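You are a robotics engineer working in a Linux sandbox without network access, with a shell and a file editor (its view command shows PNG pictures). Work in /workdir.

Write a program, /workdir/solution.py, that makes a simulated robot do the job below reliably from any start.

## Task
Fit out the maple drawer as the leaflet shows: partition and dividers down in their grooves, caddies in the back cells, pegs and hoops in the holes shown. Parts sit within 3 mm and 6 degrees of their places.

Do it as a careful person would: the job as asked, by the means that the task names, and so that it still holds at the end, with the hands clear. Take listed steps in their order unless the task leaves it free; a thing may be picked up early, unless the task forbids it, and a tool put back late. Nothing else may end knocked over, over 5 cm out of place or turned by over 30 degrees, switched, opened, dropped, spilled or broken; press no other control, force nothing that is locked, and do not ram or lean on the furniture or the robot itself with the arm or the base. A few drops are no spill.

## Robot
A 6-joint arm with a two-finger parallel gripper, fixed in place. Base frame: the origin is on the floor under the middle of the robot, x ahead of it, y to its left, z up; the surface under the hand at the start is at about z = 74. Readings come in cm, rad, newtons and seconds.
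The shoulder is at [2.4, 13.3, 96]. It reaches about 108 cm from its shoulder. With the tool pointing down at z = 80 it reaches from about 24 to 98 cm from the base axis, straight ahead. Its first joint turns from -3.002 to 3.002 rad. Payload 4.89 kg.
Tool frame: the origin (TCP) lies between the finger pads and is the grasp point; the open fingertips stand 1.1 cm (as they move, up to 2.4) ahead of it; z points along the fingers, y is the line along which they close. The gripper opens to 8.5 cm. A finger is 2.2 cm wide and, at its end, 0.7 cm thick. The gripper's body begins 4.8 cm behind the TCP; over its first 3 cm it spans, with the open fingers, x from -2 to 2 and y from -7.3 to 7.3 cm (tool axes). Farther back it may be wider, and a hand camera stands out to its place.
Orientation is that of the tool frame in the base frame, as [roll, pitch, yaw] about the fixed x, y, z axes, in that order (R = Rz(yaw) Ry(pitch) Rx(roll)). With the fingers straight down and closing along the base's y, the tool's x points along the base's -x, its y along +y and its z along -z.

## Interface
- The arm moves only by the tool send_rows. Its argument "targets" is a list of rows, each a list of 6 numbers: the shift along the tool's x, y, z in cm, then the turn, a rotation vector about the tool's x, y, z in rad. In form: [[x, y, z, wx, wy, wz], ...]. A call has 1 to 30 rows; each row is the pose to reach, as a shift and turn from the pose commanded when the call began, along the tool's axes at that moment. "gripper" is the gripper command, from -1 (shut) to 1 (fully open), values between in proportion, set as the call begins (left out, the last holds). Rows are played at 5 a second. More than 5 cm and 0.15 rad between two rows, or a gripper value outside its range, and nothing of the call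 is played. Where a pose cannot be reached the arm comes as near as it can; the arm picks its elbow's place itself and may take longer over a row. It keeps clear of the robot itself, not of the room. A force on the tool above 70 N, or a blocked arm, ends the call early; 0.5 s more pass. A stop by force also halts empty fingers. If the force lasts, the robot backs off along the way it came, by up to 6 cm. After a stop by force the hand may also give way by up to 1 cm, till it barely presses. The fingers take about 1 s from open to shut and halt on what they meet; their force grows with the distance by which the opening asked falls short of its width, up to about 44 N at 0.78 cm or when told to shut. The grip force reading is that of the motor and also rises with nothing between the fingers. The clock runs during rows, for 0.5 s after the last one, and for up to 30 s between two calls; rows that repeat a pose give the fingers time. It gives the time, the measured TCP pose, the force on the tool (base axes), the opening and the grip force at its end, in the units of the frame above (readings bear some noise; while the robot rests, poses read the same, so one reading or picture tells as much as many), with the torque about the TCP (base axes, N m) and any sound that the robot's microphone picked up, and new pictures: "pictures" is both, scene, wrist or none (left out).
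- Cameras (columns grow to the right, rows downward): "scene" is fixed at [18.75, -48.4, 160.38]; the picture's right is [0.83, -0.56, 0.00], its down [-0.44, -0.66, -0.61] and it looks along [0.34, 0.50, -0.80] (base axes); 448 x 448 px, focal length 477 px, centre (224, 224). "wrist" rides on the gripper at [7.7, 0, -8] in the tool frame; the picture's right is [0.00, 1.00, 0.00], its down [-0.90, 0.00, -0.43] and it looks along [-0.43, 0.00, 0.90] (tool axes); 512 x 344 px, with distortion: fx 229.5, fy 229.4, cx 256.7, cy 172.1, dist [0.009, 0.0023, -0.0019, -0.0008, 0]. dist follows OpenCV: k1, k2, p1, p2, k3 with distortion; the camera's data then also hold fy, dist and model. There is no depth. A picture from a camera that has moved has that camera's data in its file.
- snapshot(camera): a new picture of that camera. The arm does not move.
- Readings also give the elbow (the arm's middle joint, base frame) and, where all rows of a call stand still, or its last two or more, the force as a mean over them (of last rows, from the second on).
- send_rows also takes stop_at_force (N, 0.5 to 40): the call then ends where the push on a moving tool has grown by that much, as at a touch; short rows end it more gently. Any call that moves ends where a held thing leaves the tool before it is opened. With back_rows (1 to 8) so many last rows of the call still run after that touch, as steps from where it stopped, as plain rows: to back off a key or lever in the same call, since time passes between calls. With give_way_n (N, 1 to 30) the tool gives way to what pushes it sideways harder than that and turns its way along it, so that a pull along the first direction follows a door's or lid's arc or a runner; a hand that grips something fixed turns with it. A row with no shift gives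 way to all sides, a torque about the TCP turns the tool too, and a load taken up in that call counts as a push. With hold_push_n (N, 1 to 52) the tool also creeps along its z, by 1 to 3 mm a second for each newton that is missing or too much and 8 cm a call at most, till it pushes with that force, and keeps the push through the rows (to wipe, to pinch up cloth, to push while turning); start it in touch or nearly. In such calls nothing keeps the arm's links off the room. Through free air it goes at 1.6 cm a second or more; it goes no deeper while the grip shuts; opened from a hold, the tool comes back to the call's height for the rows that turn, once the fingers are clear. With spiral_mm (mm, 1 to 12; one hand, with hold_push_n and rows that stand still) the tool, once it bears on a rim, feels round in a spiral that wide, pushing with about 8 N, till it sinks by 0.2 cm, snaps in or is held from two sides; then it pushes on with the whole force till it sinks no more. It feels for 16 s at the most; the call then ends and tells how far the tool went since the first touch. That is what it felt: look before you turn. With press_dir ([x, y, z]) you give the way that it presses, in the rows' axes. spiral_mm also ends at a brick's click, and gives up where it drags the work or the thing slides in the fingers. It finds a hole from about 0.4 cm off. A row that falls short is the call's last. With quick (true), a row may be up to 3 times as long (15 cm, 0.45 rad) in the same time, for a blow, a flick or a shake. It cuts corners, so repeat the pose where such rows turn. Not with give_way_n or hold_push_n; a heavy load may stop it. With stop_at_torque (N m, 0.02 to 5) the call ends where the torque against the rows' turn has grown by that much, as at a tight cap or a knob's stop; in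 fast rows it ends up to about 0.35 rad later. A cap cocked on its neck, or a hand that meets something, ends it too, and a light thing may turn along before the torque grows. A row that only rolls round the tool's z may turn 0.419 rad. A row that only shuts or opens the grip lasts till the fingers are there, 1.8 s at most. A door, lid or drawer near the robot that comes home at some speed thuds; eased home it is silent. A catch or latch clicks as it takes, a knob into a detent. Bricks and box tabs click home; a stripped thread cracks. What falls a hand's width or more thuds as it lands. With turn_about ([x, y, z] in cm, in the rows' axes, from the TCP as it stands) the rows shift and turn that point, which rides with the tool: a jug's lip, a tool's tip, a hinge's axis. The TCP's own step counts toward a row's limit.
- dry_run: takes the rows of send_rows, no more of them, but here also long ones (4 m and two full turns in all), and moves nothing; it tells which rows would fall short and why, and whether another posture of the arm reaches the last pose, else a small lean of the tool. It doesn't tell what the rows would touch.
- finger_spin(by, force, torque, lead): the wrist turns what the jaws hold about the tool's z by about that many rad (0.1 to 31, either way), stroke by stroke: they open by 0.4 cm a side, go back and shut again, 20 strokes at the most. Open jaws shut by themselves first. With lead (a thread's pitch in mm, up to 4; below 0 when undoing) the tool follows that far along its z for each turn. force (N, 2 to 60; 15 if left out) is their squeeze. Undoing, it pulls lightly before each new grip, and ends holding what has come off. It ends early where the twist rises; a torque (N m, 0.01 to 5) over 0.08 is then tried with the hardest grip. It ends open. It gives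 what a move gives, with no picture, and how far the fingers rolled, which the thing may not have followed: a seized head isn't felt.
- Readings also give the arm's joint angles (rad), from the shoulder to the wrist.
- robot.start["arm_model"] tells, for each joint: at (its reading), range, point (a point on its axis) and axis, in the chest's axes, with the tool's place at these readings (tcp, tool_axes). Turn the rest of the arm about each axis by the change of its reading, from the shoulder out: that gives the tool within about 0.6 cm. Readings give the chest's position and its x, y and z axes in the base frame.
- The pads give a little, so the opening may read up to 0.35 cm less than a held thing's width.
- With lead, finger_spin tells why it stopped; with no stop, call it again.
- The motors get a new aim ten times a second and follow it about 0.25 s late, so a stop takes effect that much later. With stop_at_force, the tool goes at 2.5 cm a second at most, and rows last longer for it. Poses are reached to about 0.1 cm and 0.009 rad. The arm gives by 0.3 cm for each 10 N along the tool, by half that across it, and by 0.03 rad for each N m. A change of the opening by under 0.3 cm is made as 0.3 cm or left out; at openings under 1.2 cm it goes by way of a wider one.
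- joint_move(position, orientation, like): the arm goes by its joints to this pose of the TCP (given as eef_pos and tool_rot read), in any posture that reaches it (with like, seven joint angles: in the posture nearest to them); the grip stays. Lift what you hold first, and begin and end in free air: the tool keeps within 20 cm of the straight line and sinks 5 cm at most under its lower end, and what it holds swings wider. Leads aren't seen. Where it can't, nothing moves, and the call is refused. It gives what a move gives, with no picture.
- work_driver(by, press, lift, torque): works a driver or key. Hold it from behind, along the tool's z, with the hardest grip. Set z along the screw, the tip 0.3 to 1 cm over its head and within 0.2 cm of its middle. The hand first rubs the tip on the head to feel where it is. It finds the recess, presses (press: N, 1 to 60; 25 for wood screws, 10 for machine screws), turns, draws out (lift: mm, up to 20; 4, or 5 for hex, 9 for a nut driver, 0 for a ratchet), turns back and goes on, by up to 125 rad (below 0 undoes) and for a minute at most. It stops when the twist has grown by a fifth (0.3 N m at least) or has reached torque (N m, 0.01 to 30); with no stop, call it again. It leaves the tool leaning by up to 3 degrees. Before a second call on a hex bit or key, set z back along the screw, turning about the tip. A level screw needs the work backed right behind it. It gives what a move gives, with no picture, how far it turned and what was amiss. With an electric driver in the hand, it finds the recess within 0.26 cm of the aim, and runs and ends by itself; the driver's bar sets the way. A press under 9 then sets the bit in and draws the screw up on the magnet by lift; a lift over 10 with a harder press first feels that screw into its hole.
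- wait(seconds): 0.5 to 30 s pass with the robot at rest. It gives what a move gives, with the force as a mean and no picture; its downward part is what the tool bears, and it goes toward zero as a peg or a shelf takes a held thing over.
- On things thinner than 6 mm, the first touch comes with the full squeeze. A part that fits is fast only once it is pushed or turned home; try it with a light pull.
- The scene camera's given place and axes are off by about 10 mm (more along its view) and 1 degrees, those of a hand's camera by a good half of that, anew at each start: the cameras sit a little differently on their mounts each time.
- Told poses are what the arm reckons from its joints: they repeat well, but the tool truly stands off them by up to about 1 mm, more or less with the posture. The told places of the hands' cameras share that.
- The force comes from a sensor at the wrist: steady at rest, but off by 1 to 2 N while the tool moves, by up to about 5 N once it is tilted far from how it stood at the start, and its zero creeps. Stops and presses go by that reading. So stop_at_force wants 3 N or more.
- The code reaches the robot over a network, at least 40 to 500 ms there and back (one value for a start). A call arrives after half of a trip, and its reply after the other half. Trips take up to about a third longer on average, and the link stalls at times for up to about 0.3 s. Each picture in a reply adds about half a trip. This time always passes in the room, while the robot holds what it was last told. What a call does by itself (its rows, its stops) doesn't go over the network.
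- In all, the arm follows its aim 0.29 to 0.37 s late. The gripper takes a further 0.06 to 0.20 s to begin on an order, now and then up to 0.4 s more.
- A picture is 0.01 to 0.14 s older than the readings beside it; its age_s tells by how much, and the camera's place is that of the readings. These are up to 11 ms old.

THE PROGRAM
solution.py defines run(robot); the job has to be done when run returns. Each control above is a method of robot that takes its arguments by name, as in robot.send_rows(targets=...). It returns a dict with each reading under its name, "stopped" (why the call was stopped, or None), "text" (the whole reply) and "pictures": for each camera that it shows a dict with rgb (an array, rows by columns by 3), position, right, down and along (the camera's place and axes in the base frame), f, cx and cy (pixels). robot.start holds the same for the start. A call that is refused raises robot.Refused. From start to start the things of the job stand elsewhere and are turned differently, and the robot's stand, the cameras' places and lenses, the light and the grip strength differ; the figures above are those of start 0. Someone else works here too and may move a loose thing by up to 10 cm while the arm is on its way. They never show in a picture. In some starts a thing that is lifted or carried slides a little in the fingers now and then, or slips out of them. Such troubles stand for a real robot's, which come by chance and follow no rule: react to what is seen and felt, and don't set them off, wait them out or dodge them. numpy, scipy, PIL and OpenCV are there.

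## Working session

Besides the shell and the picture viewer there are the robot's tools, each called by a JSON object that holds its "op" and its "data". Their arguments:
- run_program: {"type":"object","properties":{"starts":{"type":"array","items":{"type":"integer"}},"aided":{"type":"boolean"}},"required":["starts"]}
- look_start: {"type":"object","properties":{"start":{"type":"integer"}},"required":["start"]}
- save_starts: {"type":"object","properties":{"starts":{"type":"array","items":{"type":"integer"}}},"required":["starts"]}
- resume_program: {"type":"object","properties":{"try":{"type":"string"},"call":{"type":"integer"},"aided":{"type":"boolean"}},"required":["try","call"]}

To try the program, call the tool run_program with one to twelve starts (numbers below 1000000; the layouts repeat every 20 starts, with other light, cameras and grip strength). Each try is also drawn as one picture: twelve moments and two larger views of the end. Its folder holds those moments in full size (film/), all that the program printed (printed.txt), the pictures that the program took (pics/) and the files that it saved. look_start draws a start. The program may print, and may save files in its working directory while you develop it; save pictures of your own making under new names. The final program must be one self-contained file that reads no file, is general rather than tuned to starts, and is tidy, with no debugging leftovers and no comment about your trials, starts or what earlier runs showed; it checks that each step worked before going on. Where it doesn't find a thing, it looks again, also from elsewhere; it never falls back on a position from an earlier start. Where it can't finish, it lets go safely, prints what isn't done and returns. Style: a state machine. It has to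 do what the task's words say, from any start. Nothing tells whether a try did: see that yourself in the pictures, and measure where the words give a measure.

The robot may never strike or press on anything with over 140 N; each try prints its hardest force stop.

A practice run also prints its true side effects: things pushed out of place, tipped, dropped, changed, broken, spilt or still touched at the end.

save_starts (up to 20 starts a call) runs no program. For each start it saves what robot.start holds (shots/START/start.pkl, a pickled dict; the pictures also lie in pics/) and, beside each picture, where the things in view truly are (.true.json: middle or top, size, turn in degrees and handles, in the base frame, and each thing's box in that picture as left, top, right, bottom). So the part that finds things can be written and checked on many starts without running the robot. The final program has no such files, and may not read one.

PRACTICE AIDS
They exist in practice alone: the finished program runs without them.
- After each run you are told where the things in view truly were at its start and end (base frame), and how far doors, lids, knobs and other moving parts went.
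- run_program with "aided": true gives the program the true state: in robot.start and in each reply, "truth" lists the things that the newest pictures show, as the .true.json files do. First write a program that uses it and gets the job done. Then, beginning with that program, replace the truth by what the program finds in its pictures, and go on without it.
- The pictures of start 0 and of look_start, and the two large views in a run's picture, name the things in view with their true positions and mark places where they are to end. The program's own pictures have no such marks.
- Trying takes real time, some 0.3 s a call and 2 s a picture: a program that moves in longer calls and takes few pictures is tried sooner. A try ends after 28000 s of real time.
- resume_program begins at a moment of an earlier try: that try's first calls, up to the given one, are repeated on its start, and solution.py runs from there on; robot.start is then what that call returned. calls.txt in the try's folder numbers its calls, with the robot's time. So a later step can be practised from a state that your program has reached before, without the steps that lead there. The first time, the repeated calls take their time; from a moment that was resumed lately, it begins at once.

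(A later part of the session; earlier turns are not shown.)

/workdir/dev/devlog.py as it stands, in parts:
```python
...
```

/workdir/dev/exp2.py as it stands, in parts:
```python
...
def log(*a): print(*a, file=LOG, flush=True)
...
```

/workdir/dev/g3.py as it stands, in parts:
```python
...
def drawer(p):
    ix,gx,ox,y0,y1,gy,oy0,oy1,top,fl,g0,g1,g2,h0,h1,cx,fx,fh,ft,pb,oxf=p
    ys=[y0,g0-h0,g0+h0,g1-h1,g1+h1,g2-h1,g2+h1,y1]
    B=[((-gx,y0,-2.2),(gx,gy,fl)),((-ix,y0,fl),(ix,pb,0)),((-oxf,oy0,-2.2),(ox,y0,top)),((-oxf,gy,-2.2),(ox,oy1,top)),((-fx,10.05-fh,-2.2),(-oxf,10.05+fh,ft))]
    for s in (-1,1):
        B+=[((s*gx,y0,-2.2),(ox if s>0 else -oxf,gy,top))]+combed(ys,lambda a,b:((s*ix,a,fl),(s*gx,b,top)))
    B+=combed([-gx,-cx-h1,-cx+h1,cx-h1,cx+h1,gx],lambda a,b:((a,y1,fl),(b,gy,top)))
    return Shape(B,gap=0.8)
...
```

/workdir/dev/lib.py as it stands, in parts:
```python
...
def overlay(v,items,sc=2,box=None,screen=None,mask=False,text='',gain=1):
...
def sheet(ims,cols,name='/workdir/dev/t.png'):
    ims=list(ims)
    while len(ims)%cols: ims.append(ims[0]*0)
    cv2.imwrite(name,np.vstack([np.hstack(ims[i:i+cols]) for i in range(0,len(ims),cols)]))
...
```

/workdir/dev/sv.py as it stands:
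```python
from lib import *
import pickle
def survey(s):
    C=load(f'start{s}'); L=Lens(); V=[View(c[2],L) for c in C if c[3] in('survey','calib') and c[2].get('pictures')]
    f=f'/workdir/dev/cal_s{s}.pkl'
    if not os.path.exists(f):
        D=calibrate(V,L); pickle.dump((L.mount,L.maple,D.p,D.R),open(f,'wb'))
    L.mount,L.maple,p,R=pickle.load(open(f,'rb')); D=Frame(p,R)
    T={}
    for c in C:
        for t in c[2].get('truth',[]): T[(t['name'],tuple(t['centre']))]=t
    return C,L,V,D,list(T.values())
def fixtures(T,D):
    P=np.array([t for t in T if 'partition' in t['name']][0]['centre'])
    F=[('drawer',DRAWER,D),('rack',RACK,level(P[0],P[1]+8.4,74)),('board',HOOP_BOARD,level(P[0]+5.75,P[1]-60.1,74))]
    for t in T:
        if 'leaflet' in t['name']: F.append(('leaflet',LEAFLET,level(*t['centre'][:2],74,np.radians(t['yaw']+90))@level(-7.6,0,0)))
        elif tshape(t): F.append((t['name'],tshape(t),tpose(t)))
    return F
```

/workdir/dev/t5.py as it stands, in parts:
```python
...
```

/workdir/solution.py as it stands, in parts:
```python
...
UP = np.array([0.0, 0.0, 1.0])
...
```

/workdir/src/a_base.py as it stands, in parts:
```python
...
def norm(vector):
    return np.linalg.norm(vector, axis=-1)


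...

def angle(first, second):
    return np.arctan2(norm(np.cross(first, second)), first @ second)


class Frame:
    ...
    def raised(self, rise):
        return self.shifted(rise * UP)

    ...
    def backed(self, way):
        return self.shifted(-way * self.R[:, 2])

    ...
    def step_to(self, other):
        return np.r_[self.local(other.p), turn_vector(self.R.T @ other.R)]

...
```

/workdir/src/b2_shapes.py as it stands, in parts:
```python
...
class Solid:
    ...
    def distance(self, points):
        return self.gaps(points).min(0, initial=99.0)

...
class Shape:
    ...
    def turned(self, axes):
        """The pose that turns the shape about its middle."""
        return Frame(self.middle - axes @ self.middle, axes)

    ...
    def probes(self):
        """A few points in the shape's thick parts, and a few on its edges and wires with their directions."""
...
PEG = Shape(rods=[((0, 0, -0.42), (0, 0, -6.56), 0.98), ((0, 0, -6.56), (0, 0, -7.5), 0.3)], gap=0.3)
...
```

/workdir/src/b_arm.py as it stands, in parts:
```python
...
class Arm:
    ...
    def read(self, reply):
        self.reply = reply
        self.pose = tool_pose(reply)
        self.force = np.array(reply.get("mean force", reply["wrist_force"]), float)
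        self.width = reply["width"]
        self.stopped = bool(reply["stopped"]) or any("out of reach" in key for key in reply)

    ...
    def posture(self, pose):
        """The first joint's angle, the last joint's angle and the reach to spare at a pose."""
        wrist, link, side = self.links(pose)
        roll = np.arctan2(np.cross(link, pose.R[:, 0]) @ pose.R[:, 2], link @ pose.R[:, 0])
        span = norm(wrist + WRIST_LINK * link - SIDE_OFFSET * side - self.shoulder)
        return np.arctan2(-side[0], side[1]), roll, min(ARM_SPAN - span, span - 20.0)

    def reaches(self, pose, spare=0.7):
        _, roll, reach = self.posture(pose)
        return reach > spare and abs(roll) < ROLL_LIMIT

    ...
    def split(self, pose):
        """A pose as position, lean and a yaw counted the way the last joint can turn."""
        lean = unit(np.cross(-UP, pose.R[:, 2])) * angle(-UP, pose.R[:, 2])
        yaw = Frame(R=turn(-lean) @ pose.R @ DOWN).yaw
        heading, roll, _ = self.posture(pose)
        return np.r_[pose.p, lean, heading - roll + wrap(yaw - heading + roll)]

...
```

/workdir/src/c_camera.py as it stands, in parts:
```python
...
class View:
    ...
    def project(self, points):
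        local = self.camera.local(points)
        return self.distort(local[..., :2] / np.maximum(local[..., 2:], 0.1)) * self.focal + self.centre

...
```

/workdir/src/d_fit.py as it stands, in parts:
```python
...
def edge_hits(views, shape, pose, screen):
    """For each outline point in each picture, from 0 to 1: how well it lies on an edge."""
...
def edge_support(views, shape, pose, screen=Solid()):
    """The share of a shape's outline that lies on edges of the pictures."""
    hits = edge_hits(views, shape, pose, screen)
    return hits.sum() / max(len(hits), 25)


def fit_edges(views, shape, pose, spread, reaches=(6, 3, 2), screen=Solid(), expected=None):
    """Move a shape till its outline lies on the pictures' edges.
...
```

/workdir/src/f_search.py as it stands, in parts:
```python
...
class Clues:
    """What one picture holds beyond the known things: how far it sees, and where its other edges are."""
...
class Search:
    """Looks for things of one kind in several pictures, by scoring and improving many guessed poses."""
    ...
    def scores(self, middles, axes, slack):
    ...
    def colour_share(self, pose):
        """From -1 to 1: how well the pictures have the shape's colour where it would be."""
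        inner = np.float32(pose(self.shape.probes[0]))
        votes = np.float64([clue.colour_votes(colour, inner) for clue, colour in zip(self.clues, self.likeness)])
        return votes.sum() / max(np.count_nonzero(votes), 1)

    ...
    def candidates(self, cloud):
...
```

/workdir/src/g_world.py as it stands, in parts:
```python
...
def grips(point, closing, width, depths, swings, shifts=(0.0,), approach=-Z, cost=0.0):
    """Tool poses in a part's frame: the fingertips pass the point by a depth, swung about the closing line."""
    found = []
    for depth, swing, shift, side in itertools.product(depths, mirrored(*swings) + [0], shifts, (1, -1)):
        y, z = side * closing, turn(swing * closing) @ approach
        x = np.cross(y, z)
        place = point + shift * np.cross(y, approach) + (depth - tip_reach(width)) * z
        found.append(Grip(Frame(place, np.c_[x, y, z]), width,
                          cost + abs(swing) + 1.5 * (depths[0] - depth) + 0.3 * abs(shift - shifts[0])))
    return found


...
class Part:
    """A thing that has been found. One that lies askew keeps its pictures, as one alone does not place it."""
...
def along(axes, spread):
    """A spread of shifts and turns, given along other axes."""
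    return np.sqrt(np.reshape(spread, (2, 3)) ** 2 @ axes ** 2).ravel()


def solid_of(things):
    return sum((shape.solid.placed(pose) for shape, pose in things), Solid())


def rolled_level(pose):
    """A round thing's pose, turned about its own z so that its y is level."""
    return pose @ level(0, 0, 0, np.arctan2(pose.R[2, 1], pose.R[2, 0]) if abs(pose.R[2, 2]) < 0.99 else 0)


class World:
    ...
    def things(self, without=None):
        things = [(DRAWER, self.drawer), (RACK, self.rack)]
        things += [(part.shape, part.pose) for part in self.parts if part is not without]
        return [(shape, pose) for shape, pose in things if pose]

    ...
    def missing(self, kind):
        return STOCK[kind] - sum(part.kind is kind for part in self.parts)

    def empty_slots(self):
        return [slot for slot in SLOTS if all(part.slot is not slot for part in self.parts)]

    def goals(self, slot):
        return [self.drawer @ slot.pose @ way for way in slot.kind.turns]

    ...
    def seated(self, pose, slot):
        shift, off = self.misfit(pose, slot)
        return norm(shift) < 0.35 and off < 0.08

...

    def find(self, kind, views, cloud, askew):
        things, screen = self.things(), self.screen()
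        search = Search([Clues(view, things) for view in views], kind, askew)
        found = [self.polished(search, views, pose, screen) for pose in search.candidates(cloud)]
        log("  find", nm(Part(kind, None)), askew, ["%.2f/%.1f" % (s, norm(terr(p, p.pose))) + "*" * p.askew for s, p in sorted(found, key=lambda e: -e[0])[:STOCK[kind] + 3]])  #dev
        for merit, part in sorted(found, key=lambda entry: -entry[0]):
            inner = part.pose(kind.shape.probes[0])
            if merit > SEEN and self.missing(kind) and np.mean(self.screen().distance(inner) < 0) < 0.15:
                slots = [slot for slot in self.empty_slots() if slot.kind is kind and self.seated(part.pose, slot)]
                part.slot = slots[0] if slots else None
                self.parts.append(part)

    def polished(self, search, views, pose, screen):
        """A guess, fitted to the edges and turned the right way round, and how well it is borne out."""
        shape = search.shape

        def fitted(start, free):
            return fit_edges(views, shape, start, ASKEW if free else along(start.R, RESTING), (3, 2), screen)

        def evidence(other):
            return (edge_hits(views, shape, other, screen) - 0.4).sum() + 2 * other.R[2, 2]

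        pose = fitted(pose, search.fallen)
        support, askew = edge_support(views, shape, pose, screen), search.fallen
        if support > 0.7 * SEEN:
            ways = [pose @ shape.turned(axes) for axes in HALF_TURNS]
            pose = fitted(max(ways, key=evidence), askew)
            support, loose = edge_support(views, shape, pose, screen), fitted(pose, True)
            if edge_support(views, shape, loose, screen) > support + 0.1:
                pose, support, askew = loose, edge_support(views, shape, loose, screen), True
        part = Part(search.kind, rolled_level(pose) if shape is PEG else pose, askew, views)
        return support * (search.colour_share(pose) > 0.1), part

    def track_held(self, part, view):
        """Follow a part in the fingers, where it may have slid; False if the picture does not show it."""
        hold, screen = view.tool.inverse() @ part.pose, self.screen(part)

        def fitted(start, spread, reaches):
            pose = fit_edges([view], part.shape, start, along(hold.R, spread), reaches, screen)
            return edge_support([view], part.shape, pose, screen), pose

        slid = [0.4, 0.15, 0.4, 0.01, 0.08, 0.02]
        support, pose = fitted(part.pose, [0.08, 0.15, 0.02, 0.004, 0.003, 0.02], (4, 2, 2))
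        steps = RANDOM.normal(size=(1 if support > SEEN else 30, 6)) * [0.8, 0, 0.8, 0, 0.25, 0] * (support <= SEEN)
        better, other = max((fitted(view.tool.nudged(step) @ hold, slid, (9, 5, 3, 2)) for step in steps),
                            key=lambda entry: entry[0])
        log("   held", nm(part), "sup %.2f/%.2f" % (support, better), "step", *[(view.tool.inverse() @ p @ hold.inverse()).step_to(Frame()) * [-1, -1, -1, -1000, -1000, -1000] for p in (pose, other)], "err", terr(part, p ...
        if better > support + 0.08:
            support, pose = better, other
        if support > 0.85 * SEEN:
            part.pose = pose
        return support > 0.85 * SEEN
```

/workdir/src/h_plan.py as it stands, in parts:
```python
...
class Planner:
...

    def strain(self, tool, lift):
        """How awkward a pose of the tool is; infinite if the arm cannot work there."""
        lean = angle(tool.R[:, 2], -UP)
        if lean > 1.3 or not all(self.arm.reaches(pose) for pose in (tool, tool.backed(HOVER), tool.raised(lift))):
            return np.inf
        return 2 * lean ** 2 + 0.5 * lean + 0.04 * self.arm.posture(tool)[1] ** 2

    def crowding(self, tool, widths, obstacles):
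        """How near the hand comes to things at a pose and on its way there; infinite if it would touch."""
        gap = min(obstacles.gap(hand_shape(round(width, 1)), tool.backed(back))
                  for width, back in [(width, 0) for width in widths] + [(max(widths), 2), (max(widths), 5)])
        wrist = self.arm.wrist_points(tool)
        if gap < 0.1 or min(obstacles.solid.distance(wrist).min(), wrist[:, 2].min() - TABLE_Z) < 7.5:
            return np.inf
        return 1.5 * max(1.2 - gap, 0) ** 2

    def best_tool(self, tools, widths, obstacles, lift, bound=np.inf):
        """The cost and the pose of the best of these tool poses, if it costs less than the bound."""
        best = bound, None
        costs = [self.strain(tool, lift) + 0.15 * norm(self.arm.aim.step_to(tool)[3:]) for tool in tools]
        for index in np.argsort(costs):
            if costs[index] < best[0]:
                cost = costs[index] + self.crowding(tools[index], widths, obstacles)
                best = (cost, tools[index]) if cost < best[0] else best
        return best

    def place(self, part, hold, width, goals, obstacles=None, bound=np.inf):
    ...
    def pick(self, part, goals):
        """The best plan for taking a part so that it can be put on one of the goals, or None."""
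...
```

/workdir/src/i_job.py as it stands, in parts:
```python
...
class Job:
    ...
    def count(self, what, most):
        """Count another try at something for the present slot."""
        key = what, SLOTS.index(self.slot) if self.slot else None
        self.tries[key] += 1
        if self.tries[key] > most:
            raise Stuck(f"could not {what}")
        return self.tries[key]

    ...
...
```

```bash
        return self.world.track_held(self.part, view) and self.world.track_drawer([view]) and self.aim_at_slot()

    def wiggle(self, radius):
        """Circle with a light push on the part, so that it drops over the edge that it has caught on."""
        middle, hold = self.arm.aim.at_height(self.arm.pose.p[2] - 0.2) @ self.hold, self.hold.inverse()
        twist = radius / 20 * (self.part.kind in (HOOPS, CADDIES))
        poses = [Frame(middle.p + spin(phase) @ [radius, 0, 0], spin(twist * np.sin(2 * phase)) @ middle.R) @ hold
                 for phase in np.linspace(0, 2.5 * np.pi, 11)]
        self.arm.play([middle @ hold] + poses + [middle @ hold])

    # The states.

    def survey(self):
        """Look over the table, learn the camera from the pegboard, and find all things."""
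        attempt = self.count("find the drawer", 3)
        views = self.look_over_table(attempt)
        guesses = [guess for view in views for guess in grid_guesses(view, 1)]
        if not guesses:
            return self.survey
        grid = max(guesses, key=lambda guess: len(guess[1].holes))[0].p
        views += [self.look_from(grid + offset, grid, yaw) for offset, yaw in CLOSE_VIEWS]
        self.world.lens.mount = np.zeros(6)
        self.world.drawer = calibrate(views, self.world.lens)
        if not self.world.drawer:
            return self.survey
        log("  mount", self.world.lens.mount, "drawer", self.world.drawer.p, self.world.drawer.yaw)  #dev
        self.world.table = table_outline(views)
        self.world.update(views[:len(SURVEY) + 1])
        return self.choose

    def choose(self):
        """Choose a part and a grip for the leaflet's next step."""
        slots = self.world.empty_slots()
        if not slots:
            return self.inspect
        self.slot = slots[0]
        parts = [part for part in self.world.parts if part.kind is self.slot.kind and not part.slot]
        plans = [plan for plan in (self.planner.pick(part, self.world.goals(self.slot)) for part in parts) if plan]
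        if not plans:
            self.last_seen = parts[0].middle if parts else self.last_seen
            return self.search
        self.plan = min(plans, key=lambda plan: norm(plan.pick.p - self.world.drawer(self.slot.pose.p))
                        - 100 * plan.part.askew)
        self.part = self.plan.part
        return self.approach

    def search(self):
        """Look again for what is missing: first where it was last seen, then everywhere."""
        attempt = self.count(f"find a {self.slot.name} that can be taken", 9)
        if self.last_seen is None or attempt % 3 == 0:
            self.world.update(self.look_over_table(1 + attempt // 3 % 2))
        else:
            radius, height = (13, 29) if attempt % 3 == 1 else (9, 22)
            self.world.update(self.look_around(self.last_seen, radius, height), self.last_seen)
        return self.choose

    def approach(self):
        """Hover over the part and see where it is now."""
        self.count(f"get at the {self.slot.name}", 12)
        log("   plan cost %.2f" % self.plan.cost, "grip", self.plan.grip.tool.p, "lean %.2f" % angle(self.plan.pick.R[:, 2], -UP), "open", self.plan.opening, "roll %.2f" % self.arm.posture(self.plan.pick)[1])  #dev
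        self.travel(self.plan.pick.backed(HOVER), self.plan.opening)
        if not self.world.track(self.part, [self.picture()]):
            return self.lose()
        before, self.plan = self.plan, self.planner.pick(self.part, self.world.goals(self.slot))
        if not self.plan:
            return self.choose
        change = before.pick.step_to(self.plan.pick)
        return self.grasp if norm(change[:3]) < 1.5 and norm(change[3:]) < 0.3 else self.approach

    def grasp(self):
        """Put the fingers round the part, check that it is between them, and close them."""
        arm, part, pick = self.arm, self.part, self.plan.pick
        arm.move(pick.backed(4.0), pick.backed(3.0), stride=2.0, rest=0, width=self.plan.opening)
        arm.feel(pick)
        log("   at pick", arm.pose.step_to(pick) * [1, 1, 1, 1e3, 1e3, 1e3], (arm.reply["stopped"] or "")[:60])  #dev
        seen = self.world.track(part, [self.picture()])
        turns = part.kind.turns if part.kind is PEGS else [Frame()]
        step = min((arm.pose.step_to(part.pose @ way @ self.plan.grip.tool) for way in turns), key=norm)
        if not seen or (np.abs(step[:3]) > [0.6, 0.4, 0.5]).any():
            arm.move(arm.aim.backed(HOVER), stride=2.0)
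            return self.choose if seen else self.lose()
        arm.jaws(0)
        log("   closed", arm.width, "step", step)  #dev
        if abs(arm.width - self.plan.grip.width) > 0.35:
            arm.jaws(self.plan.opening)
            arm.move(arm.aim.backed(HOVER), stride=2.0)
            return self.lose()
        self.hold = Frame().nudged(step * [1, 0, 1, 0, 1, 0]) @ self.plan.grip.tool.inverse()
        part.askew, part.views = False, []
        return self.carry

    def carry(self):
        """Lift the part and take it to above its place."""
        self.count(f"carry the {self.slot.name}", 10)
        if self.holding() and self.aim_at_slot():
            if norm(self.target.p - self.arm.pose.p) < 0.5 and norm(self.target.step_to(self.arm.pose)[3:]) < 0.1:
                return self.centre
            self.arm.move(self.arm.aim.raised(2.0), stride=1.2, rest=0)
        if self.holding() and self.target:
            self.travel(self.planner.route(self.target.raised(self.part.kind.entry + 1.5), self.part)[1])
        if not self.holding():
            return self.lose()
        if not self.target:
            raise Stuck(f"could not bring the {self.slot.name} to its place")
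        return self.carry if self.arm.stopped else self.align

    def align(self):
        """Bring the part just above its place, by what the camera shows of both."""
        self.count(f"line up the {self.slot.name}", 12)
        tolerances = [0.005, 0.005, 0.003 if self.part.kind in BOARDS else 0.006 if self.part.kind is HOOPS else 0.02]
        for attempt in range(4):
            if not self.measure():
                return self.reorient if self.holding() else self.lose()
            hover = self.target.raised(self.part.kind.entry + 0.8)
            log("   off", hover.p - self.arm.pose.p, turn_vector(hover.R @ self.arm.pose.R.T) * 1e3)  #dev
            if attempt and norm(hover.p - self.arm.pose.p) < 0.3 and (attempt > 1 or self.arm.turned_as(hover, tolerances)):
                break
            if self.height() > self.part.kind.entry + 3:
                self.arm.move(hover.at_height(self.arm.aim.p[2]), hover.raised(1.0), stride=2.0, rest=0)
            if not self.holding() or not self.arm.settle(hover, tolerances):
                return self.carry
        return self.insert

    def reorient(self):
        """Look for the drawer from higher up, with the part in the hand."""
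        self.count(f"see the {self.slot.name} and the drawer together", 3)
        views = self.look_around(self.world.drawer([0, 6, 0]), 12, 36)
        if self.holding() and not self.world.track_drawer(views):
            self.world.find_drawer(views)
        return self.carry

    def insert(self):
        """Lower the part by feel, and search in small circles where it catches."""
        arm, kind = self.arm, self.part.kind
        self.target = Frame(self.target.p, arm.aim.R)
        arm.move(self.target.raised(kind.entry + 0.5), rest=0)
        caught, last = 0, np.inf
        while self.holding():
            arm.feel(arm.aim.at_height(self.target.p[2] - 0.5), 5 + 2 * caught)
            log("   down %.2f" % self.height(), (arm.pose.p - self.target.p)[:2], arm.force, arm.reply["wrist_torque"], (arm.reply["stopped"] or "")[:50])  #dev
            if self.holding() and self.height() < 0.2:
                return self.centre
            caught, last = (caught + 1 if self.height() > last - 0.3 else 0), self.height()
            if caught > 2 or not self.holding():
                break
            if kind is PEGS or kind is HOOPS and caught == 1:
                arm.play([arm.aim] * 10, hold_push_n=10, spiral_mm=3 + caught, press_dir=list(-arm.aim.R[2]))
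            else:
                self.wiggle((0.14, 0.22, 0.32)[caught])
            log("   searched %.2f" % self.height(), (arm.pose.p - self.target.p)[:2], arm.force, arm.reply["wrist_torque"], (arm.reply["stopped"] or "")[:70])  #dev
        if self.holding():
            self.count(f"get the {self.slot.name} down into its place", 5)
            arm.move(arm.aim.at_height(self.target.p[2] + kind.entry + 1.5), stride=1.0, rest=2)
        return self.align if self.holding() else self.lose()

    def centre(self):
        """Slide a board in its grooves till its notches are where the cross dividers will come down."""
        if self.part.kind in (PARTITIONS, LONGS):
            for _ in range(4):
                if not self.measure():
                    break
                shift = self.world.misfit(self.part.pose, self.slot)[0]
                log("   centre", shift)  #dev
                if abs(shift[0]) < 0.05:
                    break
                aim = self.arm.pose.shifted(-shift[0] * self.world.drawer.R[:, 0])
                aim = Frame(aim.p, self.arm.aim.R)
                self.arm.move(aim.raised(0.5), aim, stride=0.5, rest=2)
        return self.release if self.holding() else self.lose()

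    def release(self):
        """Let go, back off, and check that the part sits in its place."""
        self.let_go()
        view, part = self.picture(), self.part
        self.world.track_drawer([view])
        part.pose = min(self.world.goals(self.slot), key=lambda goal: norm(goal.step_to(part.pose)))
        if not self.world.track(part, [view]):
            return self.lose()
        log("   placed", *self.world.misfit(part.pose, self.slot))  #dev
        if self.world.seated(part.pose, self.slot):
            part.slot = self.slot
        return self.choose

    def inspect(self):
        """Look at the finished drawer from three sides, and go back to whatever is out of place."""
        self.count("get all parts to stay in their places", 3)
        middle = self.world.drawer([0, 9, 0])
        self.world.update(self.look_around(middle, 12, 31), middle)
        for part in self.world.parts:
            if part.slot:  #dev
                log("   final", nm(part), *self.world.misfit(part.pose, part.slot))  #dev
            if part.slot and not self.world.seated(part.pose, part.slot):
                part.slot = None
        if self.world.empty_slots():
            return self.choose
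        print("All parts sit in their places.")
        return None

    def give_up(self, trouble):
        """Put down what the hand holds, draw back, and tell what is left to do."""
        log("GIVE UP", trouble)  #dev
        if self.holding():
            self.arm.feel(self.arm.aim.at_height(TABLE_Z + 2.5))
            self.let_go()
        self.arm.move(self.arm.drawn_in(self.arm.aim.at_height(max(self.arm.aim.p[2], TABLE_Z + 22))))
        left = collections.Counter(slot.name for slot in self.world.empty_slots())
        print(f"Stopped: {trouble}. Not in place:", ", ".join(f"{count} x {name}" for name, count in left.items()))


def run(robot):
    Job(robot).run()
E
cat > dev/devlog.py <<'E'


# ---- development only
np.set_printoptions(precision=2, suppress=True, linewidth=250)
LOG = None
TRUTH = {}
def log(*a):
    global LOG
    LOG = LOG or open("log.txt", "w")
    print(*a, file=LOG, flush=True)
def nm(part):
    return {PARTITIONS: "partition", LONGS: "long", CROSSES: "cross", CADDIES: "caddy", HOOPS: "hoop", PEGS: "peg", FIXTURES[0]: "leaflet", FIXTURES[1]: "board"}[part.kind]
def set_truth(reply):
    T = reply.get("truth", [])
    T = T["things"] if isinstance(T, dict) else T
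    for t in T:
        TRUTH[(t["name"], tuple(t["centre"]))] = reply["clock"]
def terr(part, pose):
    p = pose(part.shape.middle)
    c = [(np.array(k[1]), t) for k, t in TRUTH.items() if nm(part) in k[0]]
    return p - min(c, key=lambda e: norm(e[0] - p) - 0.01 * e[1])[0] if c else np.zeros(3)
E
cat > dev/mk.sh <<'E'
#!/bin/bash
# mk.sh dev|final [extra dev files]
cd /workdir; F="src/a_base.py src/b_arm.py src/b2_shapes.py src/c_camera.py src/d_fit.py src/e_drawer.py src/f_search.py src/g_world.py src/h_plan.py src/i_job.py"
m=$1; shift
if [ $m = dev ]; then cat $F dev/devlog.py "$@" dev/tail.py > solution.py; else cat $F | grep -v '#dev$' > solution.py; fi
python -c "compile(open('solution.py').read(),'s','exec')"; wc -l solution.py
E
chmod +x dev/mk.sh; python - <<'E'
s=open('/workdir/dev/lib.py').read()
s=s.replace("np.set_printoptions","exec(open('/workdir/dev/devlog.py').read()); LOG=sys.stdout\nnp.set_printoptions",1)
open('/workdir/dev/lib.py','w').write(s)
E
cat > dev/t5.py <<'E'
from sv import *
import time
class R: pass
for s in map(int,sys.argv[1:]):
    C,L,V,D,T=survey(s); TRUTH.clear()
    for c in C: set_truth(c[2])
    W=World(); W.lens=L; W.drawer=D; W.table=table_outline(V); t=time.time()
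    print('=====',s)
    W.update(V[:9]); print('t',time.time()-t,[W.missing(k) for k in STOCK])
    r=R(); r.start=C[0][2]; A=Arm(r); P=Planner(A,W)
    for slot in SLOTS:
        t=time.time()
        parts=[p for p in W.parts if p.kind is slot.kind and not p.slot]
        plans=[P.pick(p,W.goals(slot)) for p in parts]
        ok=[p for p in plans if p]
        if not ok: print(slot.name,'NONE',[p.middle for p in parts]); continue
        pl=min(ok,key=lambda plan: norm(plan.pick.p - W.drawer(slot.pose.p))); c,e=P.place(pl.part,pl.grip.tool.inverse(),pl.grip.width,W.goals(slot))
        print(slot.name,len(ok),len(plans),'cost %.2f'%pl.cost,pl.grip.tool.p,'open',pl.opening,'lean %.2f %.2f'%(angle(pl.pick.R[:,2],-UP),angle(e.R[:,2],-UP)),'roll %.2f %.2f'%(A.posture(pl.pick)[1],A.posture(e)[1]),pl.pick.p,'t %.1f'%(time.time()-t))
        pl.part.pose=e@pl.grip.tool.inverse(); pl.part.slot=slot
E
python dev/t5.py 40 48
```

```text
===== 40
   drawer edges [ 0.01 -0.01  1.02] sup 0.85 [24, 18, 18, 0, 0, 0, 0, 19, 24]
   holes-edges [-0.01  0.01 -1.16]
  find leaflet False ['0.86/0.0', '0.42/0.0', '0.23/0.0', '0.20/0.0']
  find board False ['0.83/0.0', '0.83/0.0', '0.55/0.0', '0.50/0.0']
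  find partition False ['0.78/0.1', '0.54/2.3', '0.53/3.2', '0.39/4.8']
  find long False ['0.81/0.1', '0.73/0.1', '0.38/2.0', '0.30/1.9', '0.27/2.0']
  find cross False ['0.87/0.1', '0.65/0.1', '0.64/6.4', '0.64/2.2', '0.63/2.1']
  find caddy False ['0.69/0.1', '0.68/0.1', '0.64/0.2', '0.40/1.4', '0.40/1.5', '0.34/1.4']
  find hoop False ['0.75/0.1', '0.65/0.2', '0.65/0.2', '0.33/31.7', '0.31/29.3', '0.31/31.8']
  find peg False ['0.88/0.2', '0.86/0.2', '0.85/0.2', '0.83/0.2', '0.30/40.3', '0.24/24.9', '0.18/47.2']
t 27.305469036102295 [0, 0, 0, 0, 0, 0, 0, 0]
partition 1 1 cost 0.02 [ 0.    0.   -0.02] open 3.2 lean 0.00 0.00 roll 0.51 0.03 [52.47 41.06 80.68] t 0.0
long divider 2 2 cost 0.26 [ 0.    0.   -0.01] open 2.8 lean 0.00 0.00 roll 0.57 0.17 [52.5  45.26 80.31] t 0.1
long divider 1 1 cost 0.29 [ 0.    0.   -0.01] open 2.8 lean 0.00 0.00 roll 0.62 0.29 [52.49 49.46 80.3 ] t 0.0
cross divider 2 2 cost 1.46 [-1.3   0.   -0.01] open 2.8 lean 0.00 0.00 roll 0.68 -1.38 [51.19 53.66 80.32] t 0.2
cross divider 1 1 cost 1.22 [ 1.3   0.   -0.01] open 2.8 lean 0.00 0.00 roll 0.73 -1.35 [51.21 57.86 80.31] t 0.1
caddy 3 3 cost 0.61 [0.   0.   0.38] open 3.2 lean 0.00 0.00 roll 0.91 -1.49 [ 37.79 -11.44  81.8 ] t 0.0
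caddy 2 2 cost 0.57 [0.   0.   0.38] open 3.2 lean 0.00 0.00 roll 0.72 -1.38 [ 41.28 -18.87  81.76] t 0.0
caddy 1 1 cost 0.63 [0.   0.   0.38] open 3.2 lean 0.00 0.00 roll 0.95 -1.27 [ 42.06 -30.06  81.82] t 0.0
hoop 3 3 cost 1.64 [0.   0.   1.02] open 3.4299999999999997 lean 0.00 0.00 roll 1.04 1.42 [ 65.87 -19.01  83.73] t 0.2
hoop 2 2 cost 0.59 [0.   0.   1.02] open 3.4299999999999997 lean 0.00 0.00 roll 1.01 1.41 [ 60.89 -19.05  83.72] t 0.0
hoop 1 1 cost 0.59 [0.   0.   1.02] open 3.4299999999999997 lean 0.00 0.00 roll 0.95 1.40 [ 55.88 -19.04  83.74] t 0.0
peg 4 4 cost 1.35 [-0.38  0.    0.2 ] open 3.9699999999999998 lean 0.25 0.25 roll -0.33 -1.74 [33.02  2.08 81.68] t 4.0
peg 3 3 cost 0.02 [0.   0.   0.25] open 3.9699999999999998 lean 0.00 0.00 roll -0.44 -0.24 [ 69.68 -18.77  81.74] t 3.1
peg 2 2 cost 1.02 [0.   0.   0.25] open 3.9699999999999998 lean 0.00 0.00 roll -0.44 -0.05 [ 74.48 -25.99  81.73] t 4.1
peg 1 1 cost 8.85 [-1.79  0.   -0.72] open 3.9699999999999998 lean 0.62 0.95 roll -2.61 0.28 [ 57.74 -36.42  76.71] t 3.4
===== 48
   drawer edges [ 0.02 -0.02 -0.04] sup 0.83 [24, 17, 6, 0, 2, 13, 0, 18, 24]
   holes-edges [-0.02  0.02 -0.28]
  find leaflet False ['0.81/0.0', '0.46/0.0', '0.39/0.0', '0.38/0.0']
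  find board False ['0.76/0.0', '0.76/0.0', '0.54/0.0', '0.54/0.0']
  find partition False ['0.72/0.2', '0.51/3.6', '0.50/3.3', '0.49/5.5']
  find long False ['0.71/0.2', '0.67/0.2', '0.50/2.8', '0.49/2.3', '0.32/2.0']
  find cross False ['0.76/0.2', '0.65/0.2', '0.54/2.2', '0.51/3.6', '0.51/6.3']
  find caddy False ['0.67/0.2', '0.65/0.2', '0.62/0.2', '0.41/1.5', '0.36/1.5', '0.33/2.4']
  find hoop False ['0.69/0.2', '0.67/0.2', '0.55/0.2', '0.33/34.4', '0.33/39.5', '0.33/36.0']
  find peg False ['0.89/0.3', '0.89/0.2', '0.88/0.2', '0.85/0.2', '0.51/23.4', '0.44/56.2', '0.39/4.3']
t 26.551982641220093 [0, 0, 0, 0, 0, 0, 0, 0]
partition 1 1 cost 0.82 [ 0.    0.   -0.02] open 3.2 lean 0.00 0.00 roll -2.89 -0.13 [72.41 31.28 80.67] t 0.0
long divider 2 2 cost 0.28 [ 0.    0.   -0.01] open 2.8 lean 0.00 0.00 roll 0.31 -0.24 [72.41 35.48 80.36] t 0.0
long divider 1 1 cost 0.29 [ 0.    0.   -0.01] open 2.8 lean 0.00 0.00 roll 0.36 -0.34 [72.4  39.68 80.38] t 0.0
cross divider 2 2 cost 1.39 [-1.3   0.   -0.01] open 2.8 lean 0.00 0.00 roll 0.42 1.28 [71.12 43.86 80.4 ] t 0.1
cross divider 1 1 cost 1.20 [ 1.3   0.   -0.01] open 2.8 lean 0.00 0.00 roll 0.47 1.32 [71.13 48.06 80.34] t 0.1
caddy 3 3 cost 0.58 [0.   0.   0.38] open 3.2 lean 0.00 0.00 roll 0.97 1.35 [ 59.25 -20.75  81.75] t 0.0
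caddy 2 2 cost 0.56 [0.   0.   0.38] open 3.2 lean 0.00 0.00 roll 0.87 1.24 [ 61.53 -30.17  81.77] t 0.0
caddy 1 1 cost 0.55 [0.   0.   0.38] open 3.2 lean 0.00 0.00 roll 0.80 1.13 [ 60.98 -38.14  81.79] t 0.0
hoop 3 3 cost 0.77 [0.   0.   1.02] open 3.4299999999999997 lean 0.00 0.00 roll 1.00 -1.55 [ 76.1  -28.83  83.74] t 0.1
hoop 2 2 cost 0.61 [0.   0.   1.02] open 3.4299999999999997 lean 0.00 0.00 roll 1.04 -1.55 [ 81.08 -28.81  83.72] t 0.0
hoop 1 1 cost 0.62 [0.   0.   1.02] open 3.4299999999999997 lean 0.00 0.00 roll 1.06 -1.55 [ 86.09 -28.81  83.73] t 0.0
peg 4 4 cost 1.39 [-0.38  0.    0.2 ] open 3.9699999999999998 lean 0.25 0.25 roll -0.26 -2.01 [ 96.82 -13.33  81.69] t 1.3
peg 3 3 cost 0.03 [0.   0.   0.25] open 3.9699999999999998 lean 0.00 0.00 roll -0.64 0.05 [ 79.3  -42.97  81.75] t 0.4
peg 2 2 cost 1.83 [-0.38  0.    0.2 ] open 3.9699999999999998 lean 0.25 0.25 roll -0.54 -0.08 [ 91.91 -41.73  81.7 ] t 1.2
peg 1 1 cost 0.03 [0.   0.   0.25] open 3.9699999999999998 lean 0.00 0.00 roll -0.74 0.04 [ 67.92 -44.91  81.75] t 0.1
```

```bash
cd /workdir; python - <<'E'
def sub(f,*pairs):
    s=open(f).read()
    for a,b in pairs:
        assert s.count(a)==1,(f,a,s.count(a))
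        s=s.replace(a,b)
    open(f,'w').write(s)
open('dev/ed.py','w').write('''def sub(f,*pairs):
    f='/workdir/src/'+f+'.py' if '/' not in f else f
    s=open(f).read()
    for a,b in pairs:
        assert s.count(a)==1,(f,a,s.count(a))
        s=s.replace(a,b)
    open(f,'w').write(s)
def cut(f,a,b,new):
    f='/workdir/src/'+f+'.py' if '/' not in f else f
    s=open(f).read(); assert s.count(a)==1,(a,s.count(a)); i=s.index(a); j=s.index(b,i+1) if b else len(s)
    open(f,'w').write(s[:i]+new+s[j:])
''')
import sys; sys.path.insert(0,'dev')
from ed import *
cut('g_world','    def find(self','    def track_held','''    def find(self, kind, views, cloud, askew):
        """Add the missing things of a kind that the pictures show, the plainest first."""
        search = Search([Clues(view, self.things()) for view in views], kind, askew)
        found = [self.polished(search, views, pose) for pose in search.candidates(cloud)]
        while found and self.missing(kind):
            screen = self.screen()
            found = [part for part in found if np.mean(screen.distance(part.pose(kind.shape.probes[0])) < 0) < 0.15]
            merits = np.reshape([(edge_support(views, kind.shape, part.pose, screen), search.colour_share(part.pose))
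                                 for part in found], (-1, 2))
            log("  find", nm(Part(kind, None)), askew, *["%.2f,%.2f/%.1f" % (*m, norm(terr(p, p.pose))) + "*" * p.askew for m, p in sorted(zip(merits, found), key=lambda e: -e[0] @ [1, .4])[:4]])  #dev
            merits = merits @ [1, 0.4] * (merits > [SEEN, 0.1]).all(1)
            if not merits.any():
                return
            part = found.pop(merits.argmax())
            slots = [slot for slot in self.empty_slots() if slot.kind is kind and self.seated(part.pose, slot)]
            part.slot = slots[0] if slots else None
            self.parts.append(part)

    def polished(self, search, views, pose):
        """A guess as a part, fitted to the edges and turned the right way round."""
        shape, screen, askew = search.shape, self.screen(), search.fallen

        def fitted(start, free):
            return fit_edges(views, shape, start, ASKEW if free else along(start.R, RESTING), (3, 2), screen)

        def evidence(other):
            return (edge_hits(views, shape, other, screen) - 0.4).sum() + 2 * other.R[2, 2]

        pose = fitted(pose, askew)
        if edge_support(views, shape, pose, screen) > 0.75 * SEEN:
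            pose = fitted(max([pose @ shape.turned(axes) for axes in HALF_TURNS], key=evidence), askew)
            loose = fitted(pose, True)
            if edge_support(views, shape, loose, screen) > edge_support(views, shape, pose, screen) + 0.1:
                pose, askew = loose, True
        return Part(search.kind, rolled_level(pose) if shape is PEG else pose, askew, views)

''')
sub('h_plan',('''        lean = angle(tool.R[:, 2], -UP)
''','''        lean = np.arccos(np.clip(-tool.R[2, 2], -1, 1))
'''),
('''    def best_tool(self, tools, widths, obstacles, lift, bound=np.inf):
        """The cost and the pose of the best of these tool poses, if it costs less than the bound."""
        best = bound, None
        costs = [self.strain(tool, lift) + 0.15 * norm(self.arm.aim.step_to(tool)[3:]) for tool in tools]
        for index in np.argsort(costs):
            if costs[index] < best[0]:
                cost = costs[index] + self.crowding(tools[index], widths, obstacles)
                best = (cost, tools[index]) if cost < best[0] else best
        return best
''','''    def best_tool(self, tools, widths, obstacles, lift, bound):
        """The cost and the pose of the best of these tool poses, if it costs less than the bound."""
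        best = bound, None
        leans = np.arccos(np.clip([-tool.R[2, 2] for tool in tools], -1, 1))
        costs = 2 * leans ** 2 + 0.5 * leans + [0.08 * (3 - np.sum(tool.R * self.arm.aim.R)) for tool in tools]
        for index in np.argsort(costs):
            tool, cost = tools[index], costs[index]
            if cost < best[0] and leans[index] < 1.3:
                cost += self.strain(tool, lift)
                cost += self.crowding(tool, widths, obstacles) if cost < best[0] else 0
                best = (cost, tool) if cost < best[0] else best
        return best
'''))
cut('h_plan','    def strain','    def crowding','''    def strain(self, tool, lift):
        """How far the wrist has to roll for a pose of the tool; infinite if the arm cannot work there."""
        if not all(self.arm.reaches(pose) for pose in (tool, tool.backed(HOVER), tool.raised(lift))):
            return np.inf
        return 0.04 * self.arm.posture(tool)[1] ** 2

''')
cut('i_job','        plans = [plan for plan','        self.part = self.plan.part','''        parts.sort(key=lambda part: (not part.askew, norm(part.middle - self.world.drawer(self.slot.pose.p))))
        self.plan = next(filter(None, (self.planner.pick(part, self.world.goals(self.slot)) for part in parts)), None)
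        if not self.plan:
            self.last_seen = parts[0].middle if parts else self.last_seen
            return self.search
''')
sub('a_base',('''def angle(first, second):
    return np.arctan2(norm(np.cross(first, second)), first @ second)
''','''def cross(a, b):
    return np.array([a[1] * b[2] - a[2] * b[1], a[2] * b[0] - a[0] * b[2], a[0] * b[1] - a[1] * b[0]])


def angle(a, b):
    return np.arctan2(norm(cross(a, b)), a @ b)
'''))
for f in ('b_arm','g_world','h_plan','b2_shapes'):
    s=open(f'src/{f}.py').read().replace('np.cross(','cross('); open(f'src/{f}.py','w').write(s)
E
sed -i 's/^    for slot in SLOTS:/    for slot in SLOTS[-4:] if 0 else SLOTS:/' dev/t5.py
(python dev/t5.py 41 42 43 44 45 46 47 48 49 50 > dev/o1.txt 2>&1 &  python dev/t5.py 40 51 52 53 54 55 56 57 58 59 > dev/o2.txt 2>&1; wait); cat dev/o1.txt dev/o2.txt > dev/o.txt; grep -E "^t |NONE|Trace|Error" dev/o.txt; python - <<'E'
import re,collections
import numpy as np
T=collections.defaultdict(list);F=collections.defaultdict(list)
for l in open('/workdir/dev/o.txt'):
    if l.startswith('====='): s=l.split()[1]
    if l.startswith('  find'):
        w=l.split(); k=w[1]; c=[tuple(map(float,re.split('[,/]',x.strip('*'))))+('*' in x,) for x in w[3:]]
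        if k in('leaflet','board'): T[k].append(c[0][:2]) if c else print(s,l); continue
        if not c or c[0][2]>.6 or c[0][3] or w[2]=='True': print(s,l,end='')
        T[k]+=[x[:2] for x in c[:1] if x[2]<.6]; F[k]+=[x[:2] for x in c if x[2]>.6]
for k in T: print(k,'true min',np.min(T[k],0),np.min(np.array(T[k])@[1,.4]),'false top',sorted(F[k],key=lambda x:-x[0]-.4*x[1])[:4])
E
```

```text
t 27.621772527694702 [0, 0, 0, 0, 0, 0, 0, 0]
t 32.88711905479431 [0, 0, 0, 0, 0, 1, 0, 0]
caddy NONE []
t 30.377347707748413 [0, 0, 0, 0, 0, 0, 0, 0]
t 21.790542364120483 [0, 0, 0, 0, 0, 0, 0, 0]
t 22.577404975891113 [0, 0, 0, 1, 0, 0, 0, 0]
long divider NONE []
t 23.830456256866455 [0, 0, 0, 0, 0, 0, 0, 0]
t 26.070724964141846 [0, 0, 0, 0, 0, 0, 0, 0]
t 26.204412937164307 [0, 0, 0, 0, 0, 0, 0, 0]
t 27.454768657684326 [0, 0, 0, 0, 0, 0, 0, 0]
t 28.980300426483154 [0, 0, 0, 0, 0, 0, 0, 0]
t 27.254942655563354 [0, 0, 0, 0, 0, 0, 0, 0]
t 31.125288248062134 [0, 0, 0, 0, 0, 0, 0, 0]
t 37.46596097946167 [0, 0, 0, 0, 0, 1, 0, 0]
caddy NONE []
t 18.128266096115112 [0, 0, 0, 0, 0, 0, 0, 0]
t 18.27320098876953 [0, 0, 0, 0, 0, 0, 0, 0]
t 27.278178691864014 [0, 0, 0, 0, 0, 0, 0, 0]
t 29.14734172821045 [0, 0, 0, 0, 0, 0, 0, 0]
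t 36.08618116378784 [0, 0, 0, 0, 0, 0, 0, 0]
t 29.62892174720764 [0, 0, 0, 0, 0, 0, 0, 0]
t 25.506948709487915 [0, 0, 0, 0, 0, 0, 0, 0]
42   find caddy False 0.36,0.91/1.7 0.22,0.92/2.4 0.24,0.83/2.3 0.19,0.70/4.0
42   find caddy False 0.31,0.86/2.3 0.20,0.92/2.7 0.14,0.95/2.1 0.15,0.82/2.0
42   find caddy True 0.44,0.82/1.8* 0.38,0.95/0.5* 0.36,0.96/1.0* 0.32,1.00/5.1*
43   find long False 0.35,0.77/1.2
45   find long False
45   find long False
45   find long True 0.33,0.94/32.7* 0.32,0.92/30.0* 0.31,0.93/37.5* 0.30,0.94/28.4*
50   find hoop False 0.10,0.83/21.2 0.11,0.75/17.5 0.07,0.76/21.3 0.04,0.81/21.4
51   find long False 0.31,0.80/1.8
52   find long False
52   find caddy False 0.29,0.73/1.1 0.26,0.68/41.9 0.31,0.48/1.3 0.15,0.61/0.5
52   find caddy False 0.29,0.75/1.0 0.27,0.71/0.8 0.31,0.54/1.4 0.23,0.73/41.6
52   find caddy True 0.27,0.79/3.4* 0.26,0.75/0.3* 0.26,0.72/3.0* 0.21,0.78/1.2*
54   find long False 0.77,0.65/0.4* 0.65,0.61/1.9* 0.31,0.83/1.9
55   find long False 0.84,0.72/0.1* 0.74,0.78/0.1 0.64,0.54/2.0* 0.30,0.89/2.1
55   find peg False 0.43,0.77/31.4 0.26,0.69/60.9 0.19,0.81/56.6 0.34,0.44/32.3
56   find caddy False 0.36,0.88/1.5 0.37,0.70/1.3 0.20,0.74/2.5 0.12,0.86/2.0
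57   find caddy False 0.38,0.98/0.8 0.27,0.90/1.6 0.21,0.85/1.4 0.23,0.76/3.1
58   find caddy False 0.30,0.91/1.0 0.38,0.48/1.4 0.20,0.90/1.6 0.28,0.57/3.2
leaflet true min [0.33 0.67] 0.6300000000000001 false top []
board true min [0.71 0.61] 0.984 false top []
partition true min [0.69 0.51] 0.96 false top [(0.61, 0.68), (0.61, 0.52), (0.57, 0.62), (0.53, 0.71)]
long true min [0.66 0.44] 0.896 false top [(0.66, 0.61), (0.65, 0.61), (0.6, 0.65), (0.64, 0.54)]
cross true min [0.62 0.35] 0.776 false top [(0.7, 0.31), (0.64, 0.44), (0.62, 0.47), (0.63, 0.43)]
caddy true min [0.57 0.23] 0.736 false top [(0.38, 0.98), (0.38, 0.98), (0.38, 0.98), (0.44, 0.82)]
hoop true min [0.57 0.23] 0.762 false top [(0.24, 0.96), (0.24, 0.96), (0.24, 0.96), (0.18, 1.0)]
peg true min [0.65 0.51] 0.8540000000000001 false top [(0.71, 0.87), (0.71, 0.87), (0.71, 0.87), (0.48, 0.87)]
```

```bash
cd /workdir; cat > dev/t6.py <<'E'
from sv import *
ims=[]
for s,name,kind in ((42,'caddy',CADDIES),(52,'caddy',CADDIES),(45,'long',LONGS)):
    C,L,V,D,T=survey(s); F=fixtures(T,D); V=V[:9]
    for i,(n,sh,p) in enumerate(F):
        if name not in n: continue
        things=[(b,c) for j,(a,b,c) in enumerate(F) if j!=i and a!='rack' and 'peg' not in a and 'hoop' not in a and (name!='long' or 'cross' not in a)]; sc=solid_of(things)
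        p=fit_edges(V,sh,p,RESTING,(3,2),sc)
        S=Search([Clues(v,things) for v in V],kind)
        print(s,n,p.p,'sup %.2f col %.2f'%(edge_support(V,sh,p,sc),S.colour_share(p)),'scores',[S.scores(p(sh.middle)[None],p.R[None],k)[0].round(2) for k in (1.3,.7,.3)],[len(edge_hits([v],sh,p,sc)) for v in V])
        cloud=RANDOM.uniform((20,-60,74.3),(110,70,84),(100000,3)); c=S.candidates(cloud)
        print('    ',[(norm(q.p-p.p).round(1),S.scores(q(sh.middle)[None],q.R[None],.3)[0].round(2)) for q in c[:6]])
        if norm(c[0].p-p.p)>.6:
            for v in sorted(V,key=lambda v:-len(edge_hits([v],sh,p,sc)))[:3]:
                x,y=v.project(p(sh.middle)); ims.append(overlay(v,[(sh,p),(sh,c[0])],3,(x-70,y-50,140,100),sc,gain=1.5,text=f'{s}'))
if ims: sheet(ims[:12],3)
E
python dev/t6.py 2>&1 | sed 's/np.float64//g'
```

```text
42 lift-out caddy [ 51.09 -18.16  81.39] sup 0.62 col 0.82 scores [(5.71), (5.29), (4.67)] [325, 382, 327, 52, 0, 0, 0, 0, 0]
     [((0.1), (4.86)), ((1.2), (2.98)), ((1.3), (2.86)), ((41.4), (3.1)), ((42.7), (2.73)), ((25.0), (2.33))]
42 lift-out caddy [ 65.85 -42.31  81.42] sup 0.67 col 0.91 scores [(6.04), (5.55), (4.77)] [101, 377, 233, 363, 324, 0, 0, 0, 0]
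     [((0.2), (5.0)), ((4.0), (3.68)), ((1.4), (3.33)), ((3.2), (2.85)), ((49.1), (3.12)), ((0.2), (2.49))]
42 lift-out caddy [ 51.09 -40.85  81.4 ] sup 0.69 col 0.88 scores [(1.92), (1.76), (1.56)] [0, 261, 233, 363, 0, 0, 0, 0, 0]
     [((2.3), (3.4)), ((55.8), (3.11)), ((2.9), (2.4)), ((14.1), (2.3)), ((57.2), (2.69)), ((12.8), (1.97))]
52 lift-out caddy [52.26 -7.48 81.39] sup 0.63 col 0.28 scores [(4.28), (3.85), (3.07)] [341, 379, 207, 0, 0, 0, 0, 31, 0]
     [((42.1), (4.44)), ((0.1), (3.12)), ((42.2), (2.55)), ((43.0), (2.54)), ((42.1), (2.41)), ((1.3), (1.97))]
52 lift-out caddy [ 47.11 -21.96  81.39] sup 0.67 col 0.21 scores [(4.69), (4.24), (3.44)] [383, 273, 346, 246, 0, 0, 0, 0, 0]
     [((55.2), (4.58)), ((0.1), (3.89)), ((55.9), (2.83)), ((55.9), (2.42)), ((54.6), (2.23)), ((57.0), (2.16))]
52 lift-out caddy [ 54.75 -33.47  81.4 ] sup 0.65 col 0.35 scores [(4.41), (3.92), (3.22)] [234, 380, 376, 251, 0, 0, 0, 0, 0]
     [((59.2), (4.5)), ((0.2), (3.55)), ((59.5), (2.88)), ((59.5), (2.54)), ((60.9), (2.4)), ((0.2), (2.17))]
45 long divider [67.45 50.3  80.39] sup 0.72 col 0.77 scores [(4.65), (4.07), (3.36)] [222, 0, 0, 0, 0, 0, 270, 277, 0]
     [((34.9), (3.84)), ((27.2), (3.79)), ((31.4), (3.78)), ((36.9), (3.57)), ((29.3), (3.43)), ((27.3), (3.37))]
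45 long divider [67.46 54.49 80.4 ] sup 0.82 col 0.74 scores [(4.82), (4.52), (4.15)] [226, 0, 0, 0, 0, 0, 212, 284, 0]
     [((0.1), (4.41)), ((31.2), (3.79)), ((38.9), (3.79)), ((35.1), (3.64)), ((31.1), (3.44)), ((41.4), (3.54))]
```

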